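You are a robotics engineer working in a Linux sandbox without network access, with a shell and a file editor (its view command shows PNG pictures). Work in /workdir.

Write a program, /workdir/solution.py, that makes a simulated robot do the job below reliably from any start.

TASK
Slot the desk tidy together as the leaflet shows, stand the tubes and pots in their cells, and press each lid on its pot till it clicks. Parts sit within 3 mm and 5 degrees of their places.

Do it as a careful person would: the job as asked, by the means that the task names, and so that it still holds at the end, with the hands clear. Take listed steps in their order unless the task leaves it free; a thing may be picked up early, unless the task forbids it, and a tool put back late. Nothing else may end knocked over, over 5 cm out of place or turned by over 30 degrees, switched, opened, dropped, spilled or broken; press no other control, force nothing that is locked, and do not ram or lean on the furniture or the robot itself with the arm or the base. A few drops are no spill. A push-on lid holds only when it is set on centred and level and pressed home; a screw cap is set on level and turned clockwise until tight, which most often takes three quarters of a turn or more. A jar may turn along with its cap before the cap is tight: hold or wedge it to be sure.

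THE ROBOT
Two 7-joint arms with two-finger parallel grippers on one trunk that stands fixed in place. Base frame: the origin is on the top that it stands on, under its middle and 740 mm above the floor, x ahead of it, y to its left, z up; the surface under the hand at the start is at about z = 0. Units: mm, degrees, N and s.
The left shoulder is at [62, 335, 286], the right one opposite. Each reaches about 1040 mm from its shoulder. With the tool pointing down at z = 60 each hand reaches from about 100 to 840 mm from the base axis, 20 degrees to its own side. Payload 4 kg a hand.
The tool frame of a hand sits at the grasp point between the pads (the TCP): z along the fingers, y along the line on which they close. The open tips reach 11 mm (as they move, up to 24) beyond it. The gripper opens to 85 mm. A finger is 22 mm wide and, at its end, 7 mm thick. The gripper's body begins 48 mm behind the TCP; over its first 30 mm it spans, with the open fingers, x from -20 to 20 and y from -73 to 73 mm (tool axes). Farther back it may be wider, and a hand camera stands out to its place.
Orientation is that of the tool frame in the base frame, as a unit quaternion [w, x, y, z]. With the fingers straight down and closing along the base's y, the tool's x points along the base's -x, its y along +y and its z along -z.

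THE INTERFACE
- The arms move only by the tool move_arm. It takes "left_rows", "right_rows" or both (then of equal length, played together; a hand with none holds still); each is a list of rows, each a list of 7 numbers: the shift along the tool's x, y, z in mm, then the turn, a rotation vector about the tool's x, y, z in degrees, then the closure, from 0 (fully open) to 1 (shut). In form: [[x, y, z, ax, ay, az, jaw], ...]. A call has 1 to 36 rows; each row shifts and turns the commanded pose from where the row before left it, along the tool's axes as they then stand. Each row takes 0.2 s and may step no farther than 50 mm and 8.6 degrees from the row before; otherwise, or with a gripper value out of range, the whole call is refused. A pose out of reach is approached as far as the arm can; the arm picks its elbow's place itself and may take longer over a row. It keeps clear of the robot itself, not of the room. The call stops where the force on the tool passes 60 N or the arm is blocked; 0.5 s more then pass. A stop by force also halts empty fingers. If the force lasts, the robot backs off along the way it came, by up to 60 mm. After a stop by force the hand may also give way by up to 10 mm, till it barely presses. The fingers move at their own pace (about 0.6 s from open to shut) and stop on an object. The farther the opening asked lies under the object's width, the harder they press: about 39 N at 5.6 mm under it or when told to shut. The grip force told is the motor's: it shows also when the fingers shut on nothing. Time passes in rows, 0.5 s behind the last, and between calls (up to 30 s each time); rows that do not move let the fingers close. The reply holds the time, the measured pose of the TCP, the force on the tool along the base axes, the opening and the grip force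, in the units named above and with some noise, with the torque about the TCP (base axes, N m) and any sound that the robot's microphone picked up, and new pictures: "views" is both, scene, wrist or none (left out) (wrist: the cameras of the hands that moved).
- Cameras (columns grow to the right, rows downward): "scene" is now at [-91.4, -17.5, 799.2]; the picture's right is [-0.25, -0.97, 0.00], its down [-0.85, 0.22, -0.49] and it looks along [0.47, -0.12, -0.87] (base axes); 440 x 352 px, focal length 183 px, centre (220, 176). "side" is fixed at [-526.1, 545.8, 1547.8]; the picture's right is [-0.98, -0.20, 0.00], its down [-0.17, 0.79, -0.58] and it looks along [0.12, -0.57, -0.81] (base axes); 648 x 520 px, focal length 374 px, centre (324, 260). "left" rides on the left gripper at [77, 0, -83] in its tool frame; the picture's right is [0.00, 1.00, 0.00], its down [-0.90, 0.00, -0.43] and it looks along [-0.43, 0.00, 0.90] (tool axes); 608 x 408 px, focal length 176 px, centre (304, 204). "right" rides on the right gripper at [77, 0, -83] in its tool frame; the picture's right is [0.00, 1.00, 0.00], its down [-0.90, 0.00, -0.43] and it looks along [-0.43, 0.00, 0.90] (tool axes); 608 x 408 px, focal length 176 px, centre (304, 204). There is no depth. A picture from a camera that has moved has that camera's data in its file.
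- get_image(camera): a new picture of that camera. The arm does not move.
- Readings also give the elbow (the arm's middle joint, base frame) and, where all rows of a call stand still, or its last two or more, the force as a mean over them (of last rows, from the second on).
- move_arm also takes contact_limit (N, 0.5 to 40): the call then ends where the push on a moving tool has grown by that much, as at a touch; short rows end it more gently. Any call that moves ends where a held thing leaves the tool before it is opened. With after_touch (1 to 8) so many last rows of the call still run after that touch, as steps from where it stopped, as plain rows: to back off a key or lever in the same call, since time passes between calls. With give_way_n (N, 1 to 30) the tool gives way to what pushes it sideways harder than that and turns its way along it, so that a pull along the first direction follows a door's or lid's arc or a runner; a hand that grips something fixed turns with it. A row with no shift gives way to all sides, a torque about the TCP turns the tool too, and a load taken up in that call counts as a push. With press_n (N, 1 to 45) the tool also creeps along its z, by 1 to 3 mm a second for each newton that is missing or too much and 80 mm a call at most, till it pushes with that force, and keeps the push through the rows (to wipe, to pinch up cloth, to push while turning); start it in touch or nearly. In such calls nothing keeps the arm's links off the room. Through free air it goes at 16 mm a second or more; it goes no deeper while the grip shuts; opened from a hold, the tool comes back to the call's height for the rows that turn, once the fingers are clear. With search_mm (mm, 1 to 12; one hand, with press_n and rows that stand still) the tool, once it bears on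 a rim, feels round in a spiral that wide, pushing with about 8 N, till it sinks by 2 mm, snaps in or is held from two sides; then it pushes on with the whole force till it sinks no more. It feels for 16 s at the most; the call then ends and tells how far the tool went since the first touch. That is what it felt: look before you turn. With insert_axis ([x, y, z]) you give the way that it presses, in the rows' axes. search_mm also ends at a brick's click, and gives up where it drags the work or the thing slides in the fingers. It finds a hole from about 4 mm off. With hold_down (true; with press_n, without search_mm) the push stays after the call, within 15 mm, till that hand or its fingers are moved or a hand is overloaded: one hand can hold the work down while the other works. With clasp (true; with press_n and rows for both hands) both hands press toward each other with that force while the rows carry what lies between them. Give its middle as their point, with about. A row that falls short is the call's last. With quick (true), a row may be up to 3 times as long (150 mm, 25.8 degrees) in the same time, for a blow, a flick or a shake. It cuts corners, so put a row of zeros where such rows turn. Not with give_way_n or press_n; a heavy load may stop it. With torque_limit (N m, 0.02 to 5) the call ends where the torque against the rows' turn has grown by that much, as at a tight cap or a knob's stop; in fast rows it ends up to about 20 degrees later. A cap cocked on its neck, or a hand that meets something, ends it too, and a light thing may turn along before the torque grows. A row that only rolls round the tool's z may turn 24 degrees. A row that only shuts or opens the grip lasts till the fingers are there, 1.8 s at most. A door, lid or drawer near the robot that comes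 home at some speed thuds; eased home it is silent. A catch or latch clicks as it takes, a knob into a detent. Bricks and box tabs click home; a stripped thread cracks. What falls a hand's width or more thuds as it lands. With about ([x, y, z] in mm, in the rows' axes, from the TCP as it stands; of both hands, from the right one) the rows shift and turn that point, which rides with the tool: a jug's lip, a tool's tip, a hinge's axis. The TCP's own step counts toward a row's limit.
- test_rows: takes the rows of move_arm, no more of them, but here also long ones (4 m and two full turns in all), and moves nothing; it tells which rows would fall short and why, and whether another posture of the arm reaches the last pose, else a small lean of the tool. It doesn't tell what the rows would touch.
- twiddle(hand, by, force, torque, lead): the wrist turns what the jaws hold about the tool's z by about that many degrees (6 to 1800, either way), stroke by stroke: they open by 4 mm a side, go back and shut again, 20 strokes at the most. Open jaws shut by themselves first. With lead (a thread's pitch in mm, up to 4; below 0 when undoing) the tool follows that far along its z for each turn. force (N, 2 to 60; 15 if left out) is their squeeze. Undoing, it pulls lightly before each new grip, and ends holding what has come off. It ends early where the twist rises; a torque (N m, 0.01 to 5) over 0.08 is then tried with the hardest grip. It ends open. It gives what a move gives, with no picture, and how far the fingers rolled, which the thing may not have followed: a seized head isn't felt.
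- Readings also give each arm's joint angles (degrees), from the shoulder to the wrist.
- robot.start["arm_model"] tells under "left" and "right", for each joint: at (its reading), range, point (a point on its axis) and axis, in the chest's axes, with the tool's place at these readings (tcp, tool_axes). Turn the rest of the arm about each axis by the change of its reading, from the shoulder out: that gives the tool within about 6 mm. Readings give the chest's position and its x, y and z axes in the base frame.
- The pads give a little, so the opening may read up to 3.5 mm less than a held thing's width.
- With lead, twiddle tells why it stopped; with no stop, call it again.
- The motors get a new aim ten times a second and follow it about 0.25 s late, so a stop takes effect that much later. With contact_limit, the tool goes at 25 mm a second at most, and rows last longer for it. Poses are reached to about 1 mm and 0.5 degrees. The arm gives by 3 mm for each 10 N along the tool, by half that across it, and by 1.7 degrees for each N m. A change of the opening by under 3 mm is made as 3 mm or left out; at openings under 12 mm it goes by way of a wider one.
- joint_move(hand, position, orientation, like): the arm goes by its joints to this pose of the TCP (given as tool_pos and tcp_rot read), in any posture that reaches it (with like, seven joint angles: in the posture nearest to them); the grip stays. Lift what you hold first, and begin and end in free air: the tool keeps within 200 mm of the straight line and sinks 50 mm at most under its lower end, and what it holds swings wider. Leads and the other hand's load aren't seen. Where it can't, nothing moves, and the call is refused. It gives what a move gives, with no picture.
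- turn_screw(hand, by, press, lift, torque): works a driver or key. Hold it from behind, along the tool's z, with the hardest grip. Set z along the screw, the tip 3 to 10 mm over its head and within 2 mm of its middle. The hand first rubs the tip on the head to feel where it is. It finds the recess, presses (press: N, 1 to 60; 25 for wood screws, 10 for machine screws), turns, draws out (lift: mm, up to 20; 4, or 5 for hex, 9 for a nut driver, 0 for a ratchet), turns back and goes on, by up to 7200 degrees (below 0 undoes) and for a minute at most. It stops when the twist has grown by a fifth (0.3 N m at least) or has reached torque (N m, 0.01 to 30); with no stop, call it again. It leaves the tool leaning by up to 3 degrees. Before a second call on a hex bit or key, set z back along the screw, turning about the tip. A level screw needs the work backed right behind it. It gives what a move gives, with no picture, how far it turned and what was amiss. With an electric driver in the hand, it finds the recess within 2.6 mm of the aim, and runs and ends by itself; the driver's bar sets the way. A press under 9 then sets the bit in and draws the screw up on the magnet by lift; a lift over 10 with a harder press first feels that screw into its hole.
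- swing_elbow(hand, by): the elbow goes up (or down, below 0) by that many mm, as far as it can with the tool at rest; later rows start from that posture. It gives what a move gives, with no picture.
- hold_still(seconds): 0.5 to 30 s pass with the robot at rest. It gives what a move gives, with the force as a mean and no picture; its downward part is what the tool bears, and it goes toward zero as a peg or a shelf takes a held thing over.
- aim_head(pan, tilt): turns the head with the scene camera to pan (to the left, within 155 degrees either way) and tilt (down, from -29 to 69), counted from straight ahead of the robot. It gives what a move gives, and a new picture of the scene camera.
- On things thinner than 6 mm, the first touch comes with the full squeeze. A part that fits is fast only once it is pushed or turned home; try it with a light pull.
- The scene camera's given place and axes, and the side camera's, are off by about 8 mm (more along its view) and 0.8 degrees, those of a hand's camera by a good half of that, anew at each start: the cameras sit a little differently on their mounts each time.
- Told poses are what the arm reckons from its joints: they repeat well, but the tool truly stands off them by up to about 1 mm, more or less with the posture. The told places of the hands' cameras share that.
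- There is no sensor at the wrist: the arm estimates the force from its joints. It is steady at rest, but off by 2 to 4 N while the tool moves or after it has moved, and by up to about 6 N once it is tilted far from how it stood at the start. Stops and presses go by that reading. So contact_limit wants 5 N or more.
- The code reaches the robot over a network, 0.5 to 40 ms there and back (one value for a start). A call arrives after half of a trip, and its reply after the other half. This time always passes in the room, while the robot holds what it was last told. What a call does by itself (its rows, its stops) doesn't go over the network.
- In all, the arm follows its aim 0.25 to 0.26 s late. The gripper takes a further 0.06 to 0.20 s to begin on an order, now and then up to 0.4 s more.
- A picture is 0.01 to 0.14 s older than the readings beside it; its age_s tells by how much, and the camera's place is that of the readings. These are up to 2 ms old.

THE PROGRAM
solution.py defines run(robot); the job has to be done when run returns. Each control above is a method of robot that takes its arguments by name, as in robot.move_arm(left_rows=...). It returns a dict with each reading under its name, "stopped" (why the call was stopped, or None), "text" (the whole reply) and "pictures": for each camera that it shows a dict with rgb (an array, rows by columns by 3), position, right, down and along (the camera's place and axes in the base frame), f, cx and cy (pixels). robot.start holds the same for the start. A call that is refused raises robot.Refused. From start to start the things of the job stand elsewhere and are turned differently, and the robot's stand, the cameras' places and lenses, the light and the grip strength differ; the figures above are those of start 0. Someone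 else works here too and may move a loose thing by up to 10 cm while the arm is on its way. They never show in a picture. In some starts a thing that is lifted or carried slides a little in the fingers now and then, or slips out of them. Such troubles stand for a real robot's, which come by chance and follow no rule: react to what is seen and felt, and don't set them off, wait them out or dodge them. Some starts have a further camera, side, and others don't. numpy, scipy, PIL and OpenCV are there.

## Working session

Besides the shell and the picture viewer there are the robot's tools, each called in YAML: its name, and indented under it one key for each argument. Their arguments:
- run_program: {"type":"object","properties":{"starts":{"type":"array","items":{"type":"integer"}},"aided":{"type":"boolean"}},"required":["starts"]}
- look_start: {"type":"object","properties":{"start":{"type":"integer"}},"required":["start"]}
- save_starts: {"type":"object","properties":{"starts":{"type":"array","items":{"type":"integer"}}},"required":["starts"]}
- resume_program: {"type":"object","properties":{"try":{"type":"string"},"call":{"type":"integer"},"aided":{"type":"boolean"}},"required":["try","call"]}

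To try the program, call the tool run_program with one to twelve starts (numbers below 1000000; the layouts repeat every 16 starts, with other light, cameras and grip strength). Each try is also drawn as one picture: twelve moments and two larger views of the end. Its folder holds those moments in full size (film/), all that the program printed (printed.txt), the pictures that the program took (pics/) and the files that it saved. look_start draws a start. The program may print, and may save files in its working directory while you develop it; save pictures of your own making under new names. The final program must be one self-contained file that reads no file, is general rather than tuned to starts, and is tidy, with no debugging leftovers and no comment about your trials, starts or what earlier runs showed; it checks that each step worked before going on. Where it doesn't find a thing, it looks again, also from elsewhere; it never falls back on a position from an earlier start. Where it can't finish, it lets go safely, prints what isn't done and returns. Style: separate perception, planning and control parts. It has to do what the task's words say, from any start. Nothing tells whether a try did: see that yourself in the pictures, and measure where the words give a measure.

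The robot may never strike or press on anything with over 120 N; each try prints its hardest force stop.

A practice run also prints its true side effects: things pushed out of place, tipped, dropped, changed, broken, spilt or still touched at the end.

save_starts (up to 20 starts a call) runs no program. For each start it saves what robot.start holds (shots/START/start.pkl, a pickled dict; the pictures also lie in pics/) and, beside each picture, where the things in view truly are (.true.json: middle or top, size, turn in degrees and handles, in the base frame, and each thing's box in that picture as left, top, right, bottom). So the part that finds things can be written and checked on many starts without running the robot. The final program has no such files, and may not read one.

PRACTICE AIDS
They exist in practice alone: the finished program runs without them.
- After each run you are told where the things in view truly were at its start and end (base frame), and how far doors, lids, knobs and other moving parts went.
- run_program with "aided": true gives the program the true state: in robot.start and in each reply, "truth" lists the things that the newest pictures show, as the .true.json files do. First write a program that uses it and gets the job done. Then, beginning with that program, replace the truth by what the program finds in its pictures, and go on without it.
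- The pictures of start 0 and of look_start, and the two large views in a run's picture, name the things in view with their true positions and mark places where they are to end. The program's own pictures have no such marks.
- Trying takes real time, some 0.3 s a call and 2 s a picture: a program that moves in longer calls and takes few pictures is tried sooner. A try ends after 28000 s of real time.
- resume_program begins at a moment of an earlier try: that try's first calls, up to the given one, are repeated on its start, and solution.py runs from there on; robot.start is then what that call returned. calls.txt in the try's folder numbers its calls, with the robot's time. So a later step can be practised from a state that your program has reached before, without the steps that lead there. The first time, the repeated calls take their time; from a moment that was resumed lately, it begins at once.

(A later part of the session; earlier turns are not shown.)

View /workdir/pics/m.png

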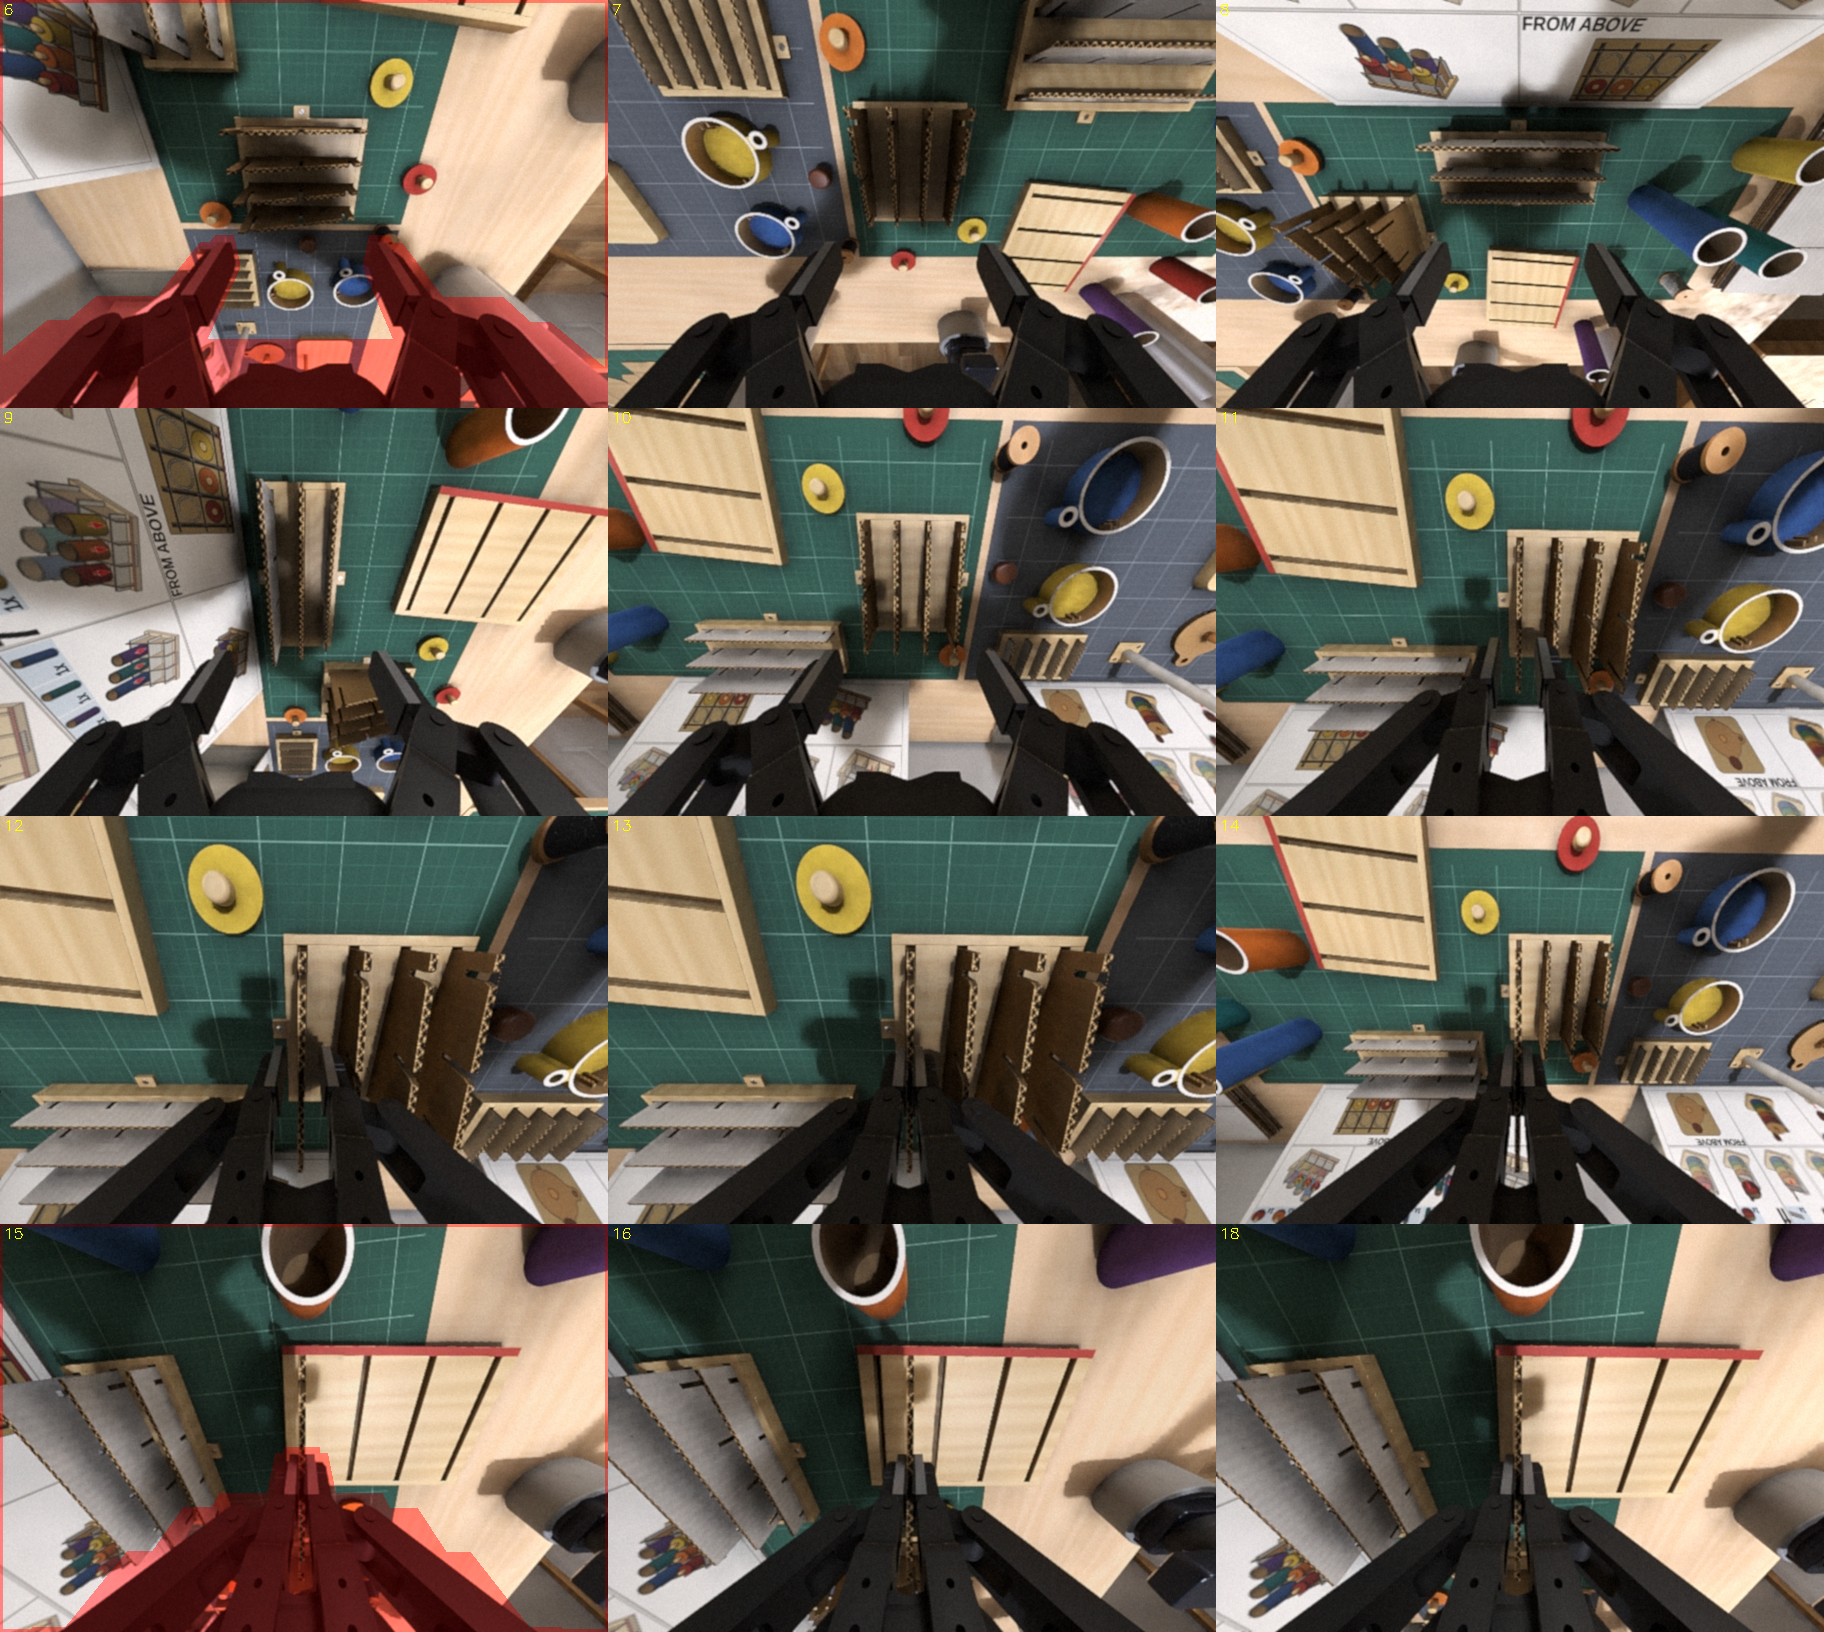

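```bash
cd /workdir; cat > dev/t.py <<'E'
from dv import *
V=views(7)
a=np.hstack([pic(V[i],3.5,(275,100,330,380),gain=1.7) for i in (13,14,15,16,17,18)])
b=np.vstack([flat(V[10],level(355,112,14),(-90,90),(-80,80),3.2,1.6),flat(V[8],level(470,-100,14,90),(-112.5,112.5),(-70,70),3.2,1.6)[:,:576]])
save('pics/m.png',np.hstack([a[:960],b[:960]]))
E
python3 dev/t.py
```

```text
(no output)
```

View /workdir/pics/m.png

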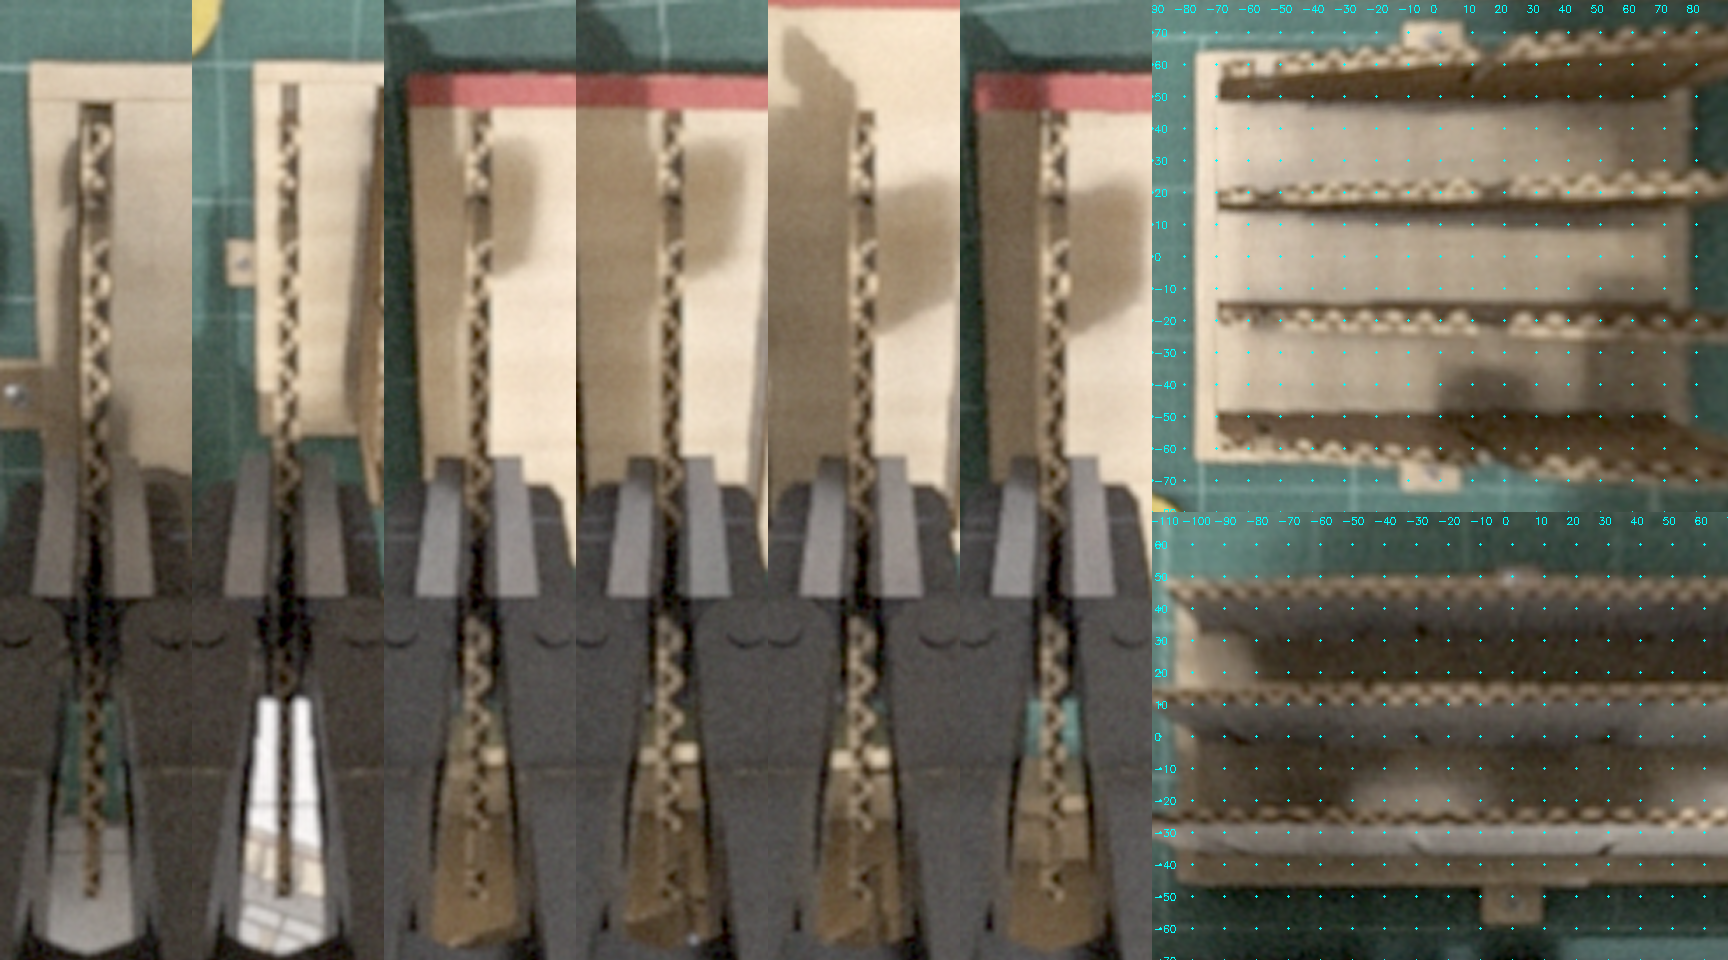

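```bash
cd /workdir; python3 - <<'E'
s=open('dev/src/40_arm.py').read()
old=s[s.index('    def follow('):s.index('    def line_to(')]
new='''    def follow(self, poses, **options):
        """Moves through the poses, one a row.  Returns why it stopped early, or None."""
        for first in range(0, len(poses), 36):
            part = poses[first:first + 36]
            self.reply = self.robot.move_arm(**{f"{self.side}_rows": self._rows(part)}, **options)
            way = np.linalg.norm(part[-1].pos - self.aim.pos)
            self.aim = part[-1]
            self._trust_readings(1.0 if self.reply["stopped"] or "press_n" in options else 0.7 if way > 60 else 0.3)
            if self.reply["stopped"]:
                return self.reply["stopped"]
        return None

    def _trust_readings(self, share):
        """Rows are steps from the pose last commanded, which is known only by where the tool got to."""
        off = self.aim.inverse() @ self.pose
        six = np.r_[off.pos, turn_vector(off.rot)]
        if share == 1.0 or np.linalg.norm(six[:3]) > 6.0 or np.linalg.norm(six[3:]) > 3.0:
            self.aim = self.pose
        else:
            self.aim = self.aim.nudged(six * np.repeat([share, 0.3 * share], 3))

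'''
s=s.replace(old,new)
old=s[s.index('    def settle('):s.index('    def grip(')]
new='''    def settle(self, goal, within=0.5, angle=0.4, tries=4):
        """Trims the aim till the measured pose is at the goal."""
        for _ in range(tries):
            shift, twist = goal.pos - self.pose.pos, turn_vector(goal.rot @ self.pose.rot.T)
            if np.linalg.norm(shift[:2]) < within and abs(shift[2]) < 1.0 and np.abs(twist).max() < angle:
                break
            trim = np.where(np.abs(twist) < 0.8 * angle, 0.0, 0.6 * twist)
            self.move(Pose(self.aim.pos + 0.6 * shift, turn(trim) @ self.aim.rot))

'''
s=s.replace(old,new)
open('dev/src/40_arm.py','w').write(s)
E
cat >> dev/rec.py <<'E'
def resumed(robot,n=0):
    if 'arm_model' not in robot.start:
        st=_pk.load(open(f'/workdir/shots/{n}/start.pkl','rb')); print('no arm model'); robot.start['arm_model']=st['arm_model']
E
cat > dev/e6.py <<'E'
def run(robot):
    print(list(robot.start))
    resumed(robot)
    L=Arm(robot,'left'); L.asked=0
    L.mount=CAMERA_MOUNT.nudged([0.82,-1.51,7.34,-0.04,0.21,-0.29])
    base=level(230.35,-117.42,0,-5.7)
    for du,dv in [(0,0),(0,.6),(0,1.2),(0,-.6),(0,-1.2),(1,0),(1.6,0),(2.2,0),(-1,0),(-1.6,0),(-2.2,0)]:
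        v=L.look()
        f=fit_edges([v],BASE_EDGES,base,(60,60,2,0,0,30),blockers=[box_between([-68,-2,0],[68,2,60],v.tool)]); base=f.pose
        print('base',base.pos,round(base.yaw,2),round(f.share(),2),[ (t['centre'],t['yaw'],t['tilt']) for t in L.reply['truth'] if t['name']=='sloping panel' and t['centre'][1]<0])
        g=pointing_down(base.apply([84+du,dv,15+59.7+3]),base.yaw+90)
        L.move(g); L.settle(g,0.3,tries=6); print('TRY',du,dv,'actual',base.local(L.pose.pos)-[84,0,59.7],round(wrap(L.pose.heading-90-base.yaw),2)); show(L)
        s=L.move(L.aim.shifted([0,0,-14]),step=1.5,contact_limit=6); print('   end',base.local(L.pose.pos)-[84,0,59.7],s); show(L)
        L.follow([L.aim]*2); show(L)
        L.move(g.shifted([0,0,5]),step=5)
    print(L.reply['text'])
E
dev/build.sh dev/rec.py dev/e6.py
```

```text
561 solution.py
```

resume_program:
  try: "runs/007_start0"
  call: 45
  aided: true

```text
start 0: the program ran to its end; ended at 163 s after 97 calls; force stops 0; side effects: tidy cross is still touched; picture: runs/008_start0/film.png
truly, at the start (base frame, mm): grooved base middle [230.0, -117.0, 8.0], turned -6.0 degrees; sloping panel middle [355.0, 163.0, 43.0], turned -90.0 degrees; sloping panel middle [355.0, 129.0, 43.0], turned -90.0 degrees; sloping panel middle [355.0, 95.0, 43.0], turned -90.0 degrees; sloping panel middle [355.0, 61.0, 43.0], turned -90.0 degrees; low slotted panel middle [436.0, -100.0, 23.0], turned -90.0 degrees; medium slotted panel middle [470.0, -100.0, 30.0], turned -90.0 degrees; tall slotted panel middle [504.0, -100.0, 37.0], turned -90.0 degrees; blue pen tube middle [424.0, -285.0, 56.0], turned 99.0 degrees; teal pen tube middle [391.0, -382.0, 50.0], turned 6.0 degrees; purple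 pen tube middle [110.0, -248.0, 44.0], turned -104.0 degrees; red little pot middle [177.0, -351.0, 31.0], turned -178.0 degrees; orange little pot middle [299.0, -243.0, 31.0], turned -86.0 degrees; yellow little pot middle [489.0, -409.0, 31.0], turned 30.0 degrees; red pot lid middle [193.0, 123.0, 13.0], turned -98.0 degrees; orange pot lid middle [482.0, 180.0, 13.0], turned 17.0 degrees
truly, at the end (base frame, mm): grooved base middle [229.0, -117.0, 8.0], turned -6.0 degrees; sloping panel middle [355.0, 163.0, 43.0], turned -90.0 degrees; sloping panel middle [355.0, 129.0, 43.0], turned -90.0 degrees; sloping panel middle [355.0, 95.0, 43.0], turned -90.0 degrees; sloping panel middle [311.0, -125.0, 60.0], turned -6.0 degrees; low slotted panel middle [436.0, -100.0, 23.0], turned -90.0 degrees; medium slotted panel middle [470.0, -100.0, 30.0], turned -90.0 degrees; tall slotted panel middle [504.0, -100.0, 37.0], turned -90.0 degrees; blue pen tube middle [424.0, -285.0, 56.0], turned 99.0 degrees; teal pen tube middle [391.0, -382.0, 50.0], turned 6.0 degrees; purple pen tube middle [110.0, -248.0, 44.0], turned -104.0 degrees; red little pot middle [177.0, -351.0, 31.0], turned -178.0 degrees; orange little pot middle [299.0, -243.0, 31.0], turned -86.0 degrees; yellow little pot middle [489.0, -409.0, 31.0], turned 30.0 degrees; red pot lid middle [193.0, 123.0, 13.0], turned -98.0 degrees; orange pot lid middle [482.0, 180.0, 13.0], turned 17.0 degrees
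   0.25] -6.0 0.75 [([313.0, -125.0, 59.0], -6.0, 1)]
TRY -1.6 0 actual [-1.02  0.19 18.95] -0.32
149.3  left [ 311.9 -125.9   78.9] hd 83.7 off [-0.24 -0.25 -0.57] [0.15 0.17 0.16] F [1.2, 3.3, -1.0] T [-0.34, 0.11, -0.11] op 4.0 35.1 
   end [-0.75  0.42 12.15] stopped in row 8 (left hand): the force on the tool changed by as much as was asked; the commanded pose now lies on the row's line, as far along as the tool got
151.4  left [ 312.2 -125.7   72.1] hd 83.8 off [0. 0. 0.] [0. 0. 0.] F [1.1, -0.2, 0.9] T [0.11, 0.14, 0.12] op 4.0 34.7 ["stopped in row 8 (left hand): the force on the tool changed by as much as was asked; the commanded pose now lies on the row's line, as far along as the tool got"]
152.3  left [ 312.2 -126.3   72.6] hd 83.8 off [ 0.42 -0.05 -0.35] [-0.32 -0.43  0.  ] F [1.7, 2.3, 2.8] T [0.02, 0.11, 0.15] op 4.0 34.5 
base [ 228.68 -116.55   -0.07] -5.97 0.75 [([310.0, -126.0, 60.0], -6.0, 1)]
TRY -2.2 0 actual [-2.41 -0.28 18.07] 0.29
159.0  left [ 309.8 -125.3   77.7] hd 84.3 off [ 0.27  0.2  -0.05] [-0.14 -0.05 -0.16] F [0.2, 1.0, 0.4] T [-0.05, 0.08, -0.04] op 4.0 35.1 
   end [-2.46  0.22 15.37] stopped in row 6 (left hand): the force on the tool changed by as much as was asked; the commanded pose now lies on the row's line, as far along as the tool got
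160.7  left [ 309.8 -124.8   75. ] hd 84.3 off [0. 0. 0.] [0. 0. 0.] F [1.7, 0.2, 0.4] T [0.02, 0.29, 0.02] op 4.0 34.6 ["stopped in row 6 (left hand): the force on the tool changed by as much as was asked; the commanded pose now lies on the row's line, as far along as the tool got"]
161.6  left [ 309.8 -124.8   75. ] hd 84.3 off [0. 0. 0.] [0. 0. 0.] F [1.5, 0.2, 0.5] T [0.05, 0.3, 0.03] op 4.0 35.0 
time: 162.5
left_tool_pos: [310.5, -125.3, 82.7]
left_tcp_rot: [0.0, -0.668, 0.744, 0.0]
left_contact_force: [0.8, -0.6, -0.9]
left_wrist_torque: [0.09, 0.08, -0.17]
left_opening: 4.0
left_grasp_force: 35.7
left_joint angles: [58.8, 42.2, -3.6, 88.7, 3.2, 49.2, 32.7]
left_elbow: [211.0, 91.0, 598.0]
right_tool_pos: [330.1, -480.3, 300.3]
right_tcp_rot: [-0.002, 1.0, -0.002, 0.0]
right_contact_force: [1.0, 1.1, 0.4]
right_wrist_torque: [-0.2, -0.03, -0.08]
right_opening: 85.2
right_grasp_force: 0.0
right_joint angles: [-15.3, 1.1, 14.6, 106.9, -0.5, 72.2, 29.8]
right_elbow: [68.1, -338.0, 706.0]
left joints allow a turn about the tool's z of: [190.0, -260.0]
chest position: [-0.1, -0.0, 285.8]
chest axes: [[1.0, 0.0, 0.0], [0.0, 1.0, 0.0], [0.0, 0.0, 1.0]]
head pan, tilt: [-14.3, 60.8]
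```

```bash
cd /workdir; head -70 $(ls -d runs/* | tail -1)/printed.txt | tr -s ' ' | cut -c1-330
```

```text
['stopped', 'text', 'time', 'left_tool_pos', 'left_tcp_rot', 'left_contact_force', 'left_mean force', 'left_wrist_torque', 'left_opening', 'left_grasp_force', 'left_joint angles', 'left_elbow', 'right_tool_pos', 'right_tcp_rot', 'right_contact_force', 'right_mean force', 'right_wrist_torque', 'right_opening', 'right_grasp_force'
base [ 230.43 -116.88 -0.29] -5.67 0.85 [([313.0, -127.0, 59.0], -5.0, 1)]
TRY 0 0 actual [-0.54 0.13 17.99] -0.0
77.3 left [ 313.5 -125. 77.4] hd 84.3 off [-0.01 0.31 -0.07] [-0.12 0.03 0. ] F [1.0, 0.2, -0.8] T [0.08, 0.12, -0.02] op 4.0 35.8 
 end [ 0. -0.22 7.59] stopped in row 10 (left hand): the force on the tool changed by as much as was asked; the commanded pose now lies on the row's line, as far along as the tool got
80.0 left [ 314. -125.4 67. ] hd 84.3 off [0. 0. 0.] [0. 0. 0.] F [0.2, 0.7, 2.6] T [0.07, 0.0, 0.18] op 4.0 35.1 ["stopped in row 10 (left hand): the force on the tool changed by as much as was asked; the commanded pose now lies on the row's line, as far along as the tool got"]
80.9 left [ 314. -125.4 66.9] hd 84.3 off [-0. -0. 0.07] [0. 0. 0.] F [0.3, 0.7, 2.5] T [0.07, -0.01, 0.18] op 4.0 35.6 
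base [ 230.44 -117.65 0.27] -5.94 0.72 [([314.0, -125.0, 59.0], -6.0, 1)]
TRY 0 0.6 actual [ 0.7 0.22 18.13] -0.22
87.9 left [ 314.7 -126.2 78.1] hd 83.8 off [ 0.29 -0.35 -0.17] [0.13 0.12 0.11] F [-0.6, 1.3, -0.7] T [-0.14, -0.09, -0.06] op 4.0 35.6 
 end [ 0.38 0.39 14.23] stopped in row 6 (left hand): the force on the tool changed by as much as was asked; the commanded pose now lies on the row's line, as far along as the tool got
89.5 left [ 314.4 -126. 74.2] hd 83.9 off [0. 0. 0.] [0. 0. 0.] F [-0.7, 1.6, 0.7] T [-0.15, -0.02, 0.08] op 4.0 35.8 ["stopped in row 6 (left hand): the force on the tool changed by as much as was asked; the commanded pose now lies on the row's line, as far along as the tool got"]
90.4 left [ 314.9 -126.2 74.6] hd 83.9 off [ 0.1 -0.36 -0.28] [ 0.15 -0.01 -0. ] F [-0.2, 1.7, 0.2] T [-0.21, -0.08, 0.07] op 4.0 35.6 
base [ 230.44 -117.92 0.17] -5.84 0.72 [([314.0, -126.0, 60.0], -6.0, 1)]
TRY 0 1.2 actual [ 0.18 1.1 18.03] 0.17
94.3 left [ 314.3 -125.4 77.9] hd 84.3 off [-0.09 -0.02 -0.06] [-0.18 0.19 -0.13] F [0.5, -0.5, 0.0] T [0.09, 0.03, -0.03] op 4.0 34.9 
 end [0.24 0.6 6.93] stopped in row 10 (left hand): the force on the tool changed by as much as was asked; the commanded pose now lies on the row's line, as far along as the tool got
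97.1 left [ 314.3 -125.9 66.8] hd 84.4 off [0. 0. 0.] [0. 0. 0.] F [-0.3, -0.8, 1.2] T [0.27, 0.0, 0.03] op 4.0 35.0 ["stopped in row 10 (left hand): the force on the tool changed by as much as was asked; the commanded pose now lies on the row's line, as far along as the tool got"]
98.0 left [ 314.4 -126. 66.8] hd 84.4 off [ 0.06 -0.08 -0. ] [0.08 0.07 0. ] F [-0.3, -0.9, 1.2] T [0.27, -0.01, 0.03] op 4.0 35.1 
base [ 230.38 -118.03 0.3 ] -5.94 0.77 [([313.0, -125.0, 60.0], -6.0, 1)]
TRY 0 -0.6 actual [-0.18 -0.41 18.1 ] -0.14
104.4 left [ 313.7 -127.1 78.1] hd 83.9 off [-0.21 0.08 -0.05] [-0.03 0.09 0.07] F [0.0, -0.7, 0.0] T [0.17, 0.0, -0.06] op 4.0 35.0 
 end [ 0.07 -0.88 14.1 ] stopped in row 6 (left hand): the force on the tool changed by as much as was asked; the commanded pose now lies on the row's line, as far along as the tool got
106.2 left [ 313.9 -127.6 74.1] hd 83.8 off [0. 0. 0.] [0. 0. 0.] F [2.0, -0.2, 1.8] T [0.08, 0.34, 0.03] op 4.0 35.4 ["stopped in row 6 (left hand): the force on the tool changed by as much as was asked; the commanded pose now lies on the row's line, as far along as the tool got"]
107.1 left [ 314.1 -127.5 74.1] hd 83.8 off [-0.08 -0.13 -0. ] [0. 0. 0.] F [2.1, -0.3, 1.7] T [0.09, 0.34, 0.02] op 4.0 35.8 
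base [ 230.55 -116.85 -0.2 ] -5.76 0.86 [([313.0, -127.0, 59.0], -6.0, 0)]
TRY 0 -1.2 actual [ 0.02 -1.52 18.1 ] -0.08
113.6 left [ 314. -126.8 77.6] hd 84.2 off [ 0.19 -0.02 -0.02] [ 0.07 -0.14 0.08] F [1.1, 2.4, -0.3] T [-0.35, 0.25, -0.07] op 4.0 35.2 
 end [ 0.42 -1.48 13.9 ] stopped in row 6 (left hand): the force on the tool changed by as much as was asked; the commanded pose now lies on the row's line, as far along as the tool got
115.4 left [ 314.4 -126.8 73.4] hd 84.1 off [0. 0. 0.] [0. 0. 0.] F [2.8, 1.2, 0.6] T [-0.12, 0.45, 0.07] op 4.0 35.3 ["stopped in row 6 (left hand): the force on the tool changed by as much as was asked; the commanded pose now lies on the row's line, as far along as the tool got"]
116.3 left [ 314.4 -126.8 73.4] hd 84.2 off [0. 0. 0.] [ 0.15 -0.01 -0.15] F [2.8, 1.0, 0.5] T [-0.11, 0.43, 0.07] op 4.0 35.4 
base [ 230.57 -116.81 -0. ] -5.66 0.8 [([314.0, -126.0, 59.0], -6.0, 0)]
TRY 1 0 actual [ 0.74 0.06 17.6 ] -0.18
120.2 left [ 314.9 -125.1 77.3] hd 84.2 off [-0.13 0.24 0.38] [-0.05 -0.11 -0.01] F [2.2, -1.0, 0.6] T [0.13, 0.32, 0.01] op 4.0 35.1 
 end [ 0.48 -0.37 7. ] stopped in row 10 (left hand): the force on the tool changed by as much as was asked; the commanded pose now lies on the row's line, as far along as the tool got
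123.0 left [ 314.6 -125.5 66.7] hd 84.2 off [0. 0. 0.] [0. 0. 0.] F [0.6, 1.4, 0.6] T [-0.03, 0.13, 0.06] op 4.0 35.3 ["stopped in row 10 (left hand): the force on the tool changed by as much as was asked; the commanded pose now lies on the row's line, as far along as the tool got"]
123.9 left [ 314.6 -125.7 66.6] hd 84.2 off [ 0.14 -0.01 0.07] [0. 0. 0.] F [0.8, 0.7, -0.2] T [0.03, 0.13, 0.06] op 4.0 35.2 
base [ 230.94 -117.78 0.29] -6.11 0.73 [([315.0, -125.0, 60.0], -6.0, 1)]
TRY 1.6 0 actual [ 1.64 -0. 17.91] 0.28
126.6 left [ 316.1 -126.9 77.9] hd 84.2 off [ 0. -0.03 0.06] [ 0.16 0.29 -0.25] F [1.2, 0.8, -0.1] T [0.01, 0.18, -0.01] op 4.0 34.7 
 end [ 1.71 0.31 15.01] stopped in row 6 (left hand): the force on the tool changed by as much as was asked; the commanded pose now lies on the row's line, as far along as the tool got
128.3 left [ 316.2 -126.6 75. ] hd 84.3 off [0. 0. 0.] [0. 0. 0.] F [0.1, 1.7, 1.5] T [0.04, -0.03, -0.01] op 4.0 35.0 ["stopped in row 6 (left hand): the force on the tool changed by as much as was asked; the commanded pose now lies on the row's line, as far along as the tool got"]
129.2 left [ 316.1 -126.8 75. ] hd 84.2 off [0.15 0.06 0. ] [-0. 0. 0.15] F [0.1, 1.7, 1.7] T [0.05, -0.06, -0.02] op 4.0 35.2 
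base [ 230.89 -117.39 -0.11] -5.88 0.73 [([316.0, -127.0, 59.0], -6.0, 0)]
TRY 2.2 0 actual [ 2.36 0.04 18.11] 0.13
133.6 left [ 316.8 -126.2 77.7] hd 84.2 off [-0.03 -0.08 -0.02] [0.03 0.05 0.07] F [0.4, 1.9, 0.7] T [-0.19, 0.06, 0.04] op 4.0 35.1 
 end [ 2.71 -0.43 15.01] stopped in row 6 (left hand): the force on the tool changed by as much as was asked; the commanded pose now lies on the row's line, as far along as the tool got
135.3 left [ 317.1 -126.7 74.6] hd 84.2 off [0. 0. 0.] [0. 0. 0.] F [-0.3, 1.5, -0.1] T [-0.28, -0.02, 0.0] op 4.0 35.4 ["stopped in row 6 (left hand): the force on the tool changed by as much as was asked; the commanded pose now lies on the row's line, as far along as the tool got"]
136.2 left [ 317.1 -126.7 75. ] hd 84.2 off [-0. -0. -0.28] [-0.06 0.22 0.08] F [-0.1, 1.1, 0.5] T [-0.09, 0.03, 0.02] op 4.0 35.1 
base [ 230.94 -117.29 0.14] -5.92 0.71 [([316.0, -126.0, 59.0], -6.0, 1)]
TRY -1 0 actual [-0.81 0.17 17.86] 0.08
138.6 left [ 313.7 -125.7 77.7] hd 84.2 off [-0.12 -0.13 0.1 ] [-0.29 0.16 -0.07] F [1.2, -0.4, 1.0] T [0.13, 0.14, 0.01] op 4.0 35.1 
 end [-0.85 -0.44 6.96] stopped in row 10 (left hand): the force on the tool changed by as much as was asked; the commanded pose now lies on the row's line, as far along as the tool got
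141.5 left [ 313.6 -126.3 66.8] hd 84.2 off [0. 0. 0.] [0. 0. 0.] F [0.5, 1.4, 1.1] T [-0.17, 0.06, 0.04] op 4.0 35.3 ["stopped in row 10 (left hand): the force on the tool changed by as much as was asked; the commanded pose now lies on the row's line, as far along as the tool got"]
142.4 left [ 313.7 -126.1 67.1] hd 84.2 off [-0.15 -0.05 -0.21] [0.08 0.22 0. ] F [0.1, 2.0, 2.6] T [-0.02, 0.02, 0.02] op 4.0 35.2 
base [ 229.36 -117.41 0.25] -6.0 0.75 [([313.0, -125.0, 59.0], -6.0, 1)]
TRY -1.6 0 actual [-1.02 0.19 18.95] -0.32
149.3 left [ 311.9 -125.9 78.9] hd 83.7 off [-0.24 -0.25 -0.57] [0.15 0.17 0.16] F [1.2, 3.3, -1.0] T [-0.34, 0.11, -0.11] op 4.0 35.1 
 end [-0.75 0.42 12.15] stopped in row 8 (left hand): the force on the tool changed by as much as was asked; the commanded pose now lies on the row's line, as far along as the tool got
151.4 left [ 312.2 -125.7 72.1] hd 83.8 off [0. 0. 0.] [0. 0. 0.] F [1.1, -0.2, 0.9] T [0.11, 0.14, 0.12] op 4.0 34.7 ["stopped in row 8 (left hand): the force on the tool changed by as much as was asked; the commanded pose now lies on the row's line, as far along as the tool got"]
152.3 left [ 312.2 -126.3 72.6] hd 83.8 off [ 0.42 -0.05 -0.35] [-0.32 -0.43 0. ] F [1.7, 2.3, 2.8] T [0.02, 0.11, 0.15] op 4.0 34.5 
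base [ 228.68 -116.55 -0.07] -5.97 0.75 [([310.0, -126.0, 60.0], -6.0, 1)]
TRY -2.2 0 actual [-2.41 -0.28 18.07] 0.29
159.0 left [ 309.8 -125.3 77.7] hd 84.3 off [ 0.27 0.2 -0.05] [-0.14 -0.05 -0.16] F [0.2, 1.0, 0.4] T [-0.05, 0.08, -0.04] op 4.0 35.1 
 end [-2.46 0.22 15.37] stopped in row 6 (left hand): the force on the tool changed by as much as was asked; the commanded pose now lies on the row's line, as far along as the tool got
160.7 left [ 309.8 -124.8 75. ] hd 84.3 off [0. 0. 0.] [0. 0. 0.] F [1.7, 0.2, 0.4] T [0.02, 0.29, 0.02] op 4.0 34.6 ["stopped in row 6 (left hand): the force on the tool changed by as much as was asked; the commanded pose now lies on the row's line, as far along as the tool got"]
161.6 left [ 309.8 -124.8 75. ] hd 84.3 off [0. 0. 0.] [0. 0. 0.] F [1.5, 0.2, 0.5] T [0.05, 0.3, 0.03] op 4.0 35.0 
time: 162.5
left_tool_pos: [310.5, -125.3, 82.7]
left_tcp_rot: [0.0, -0.668, 0.744, 0.0]
```

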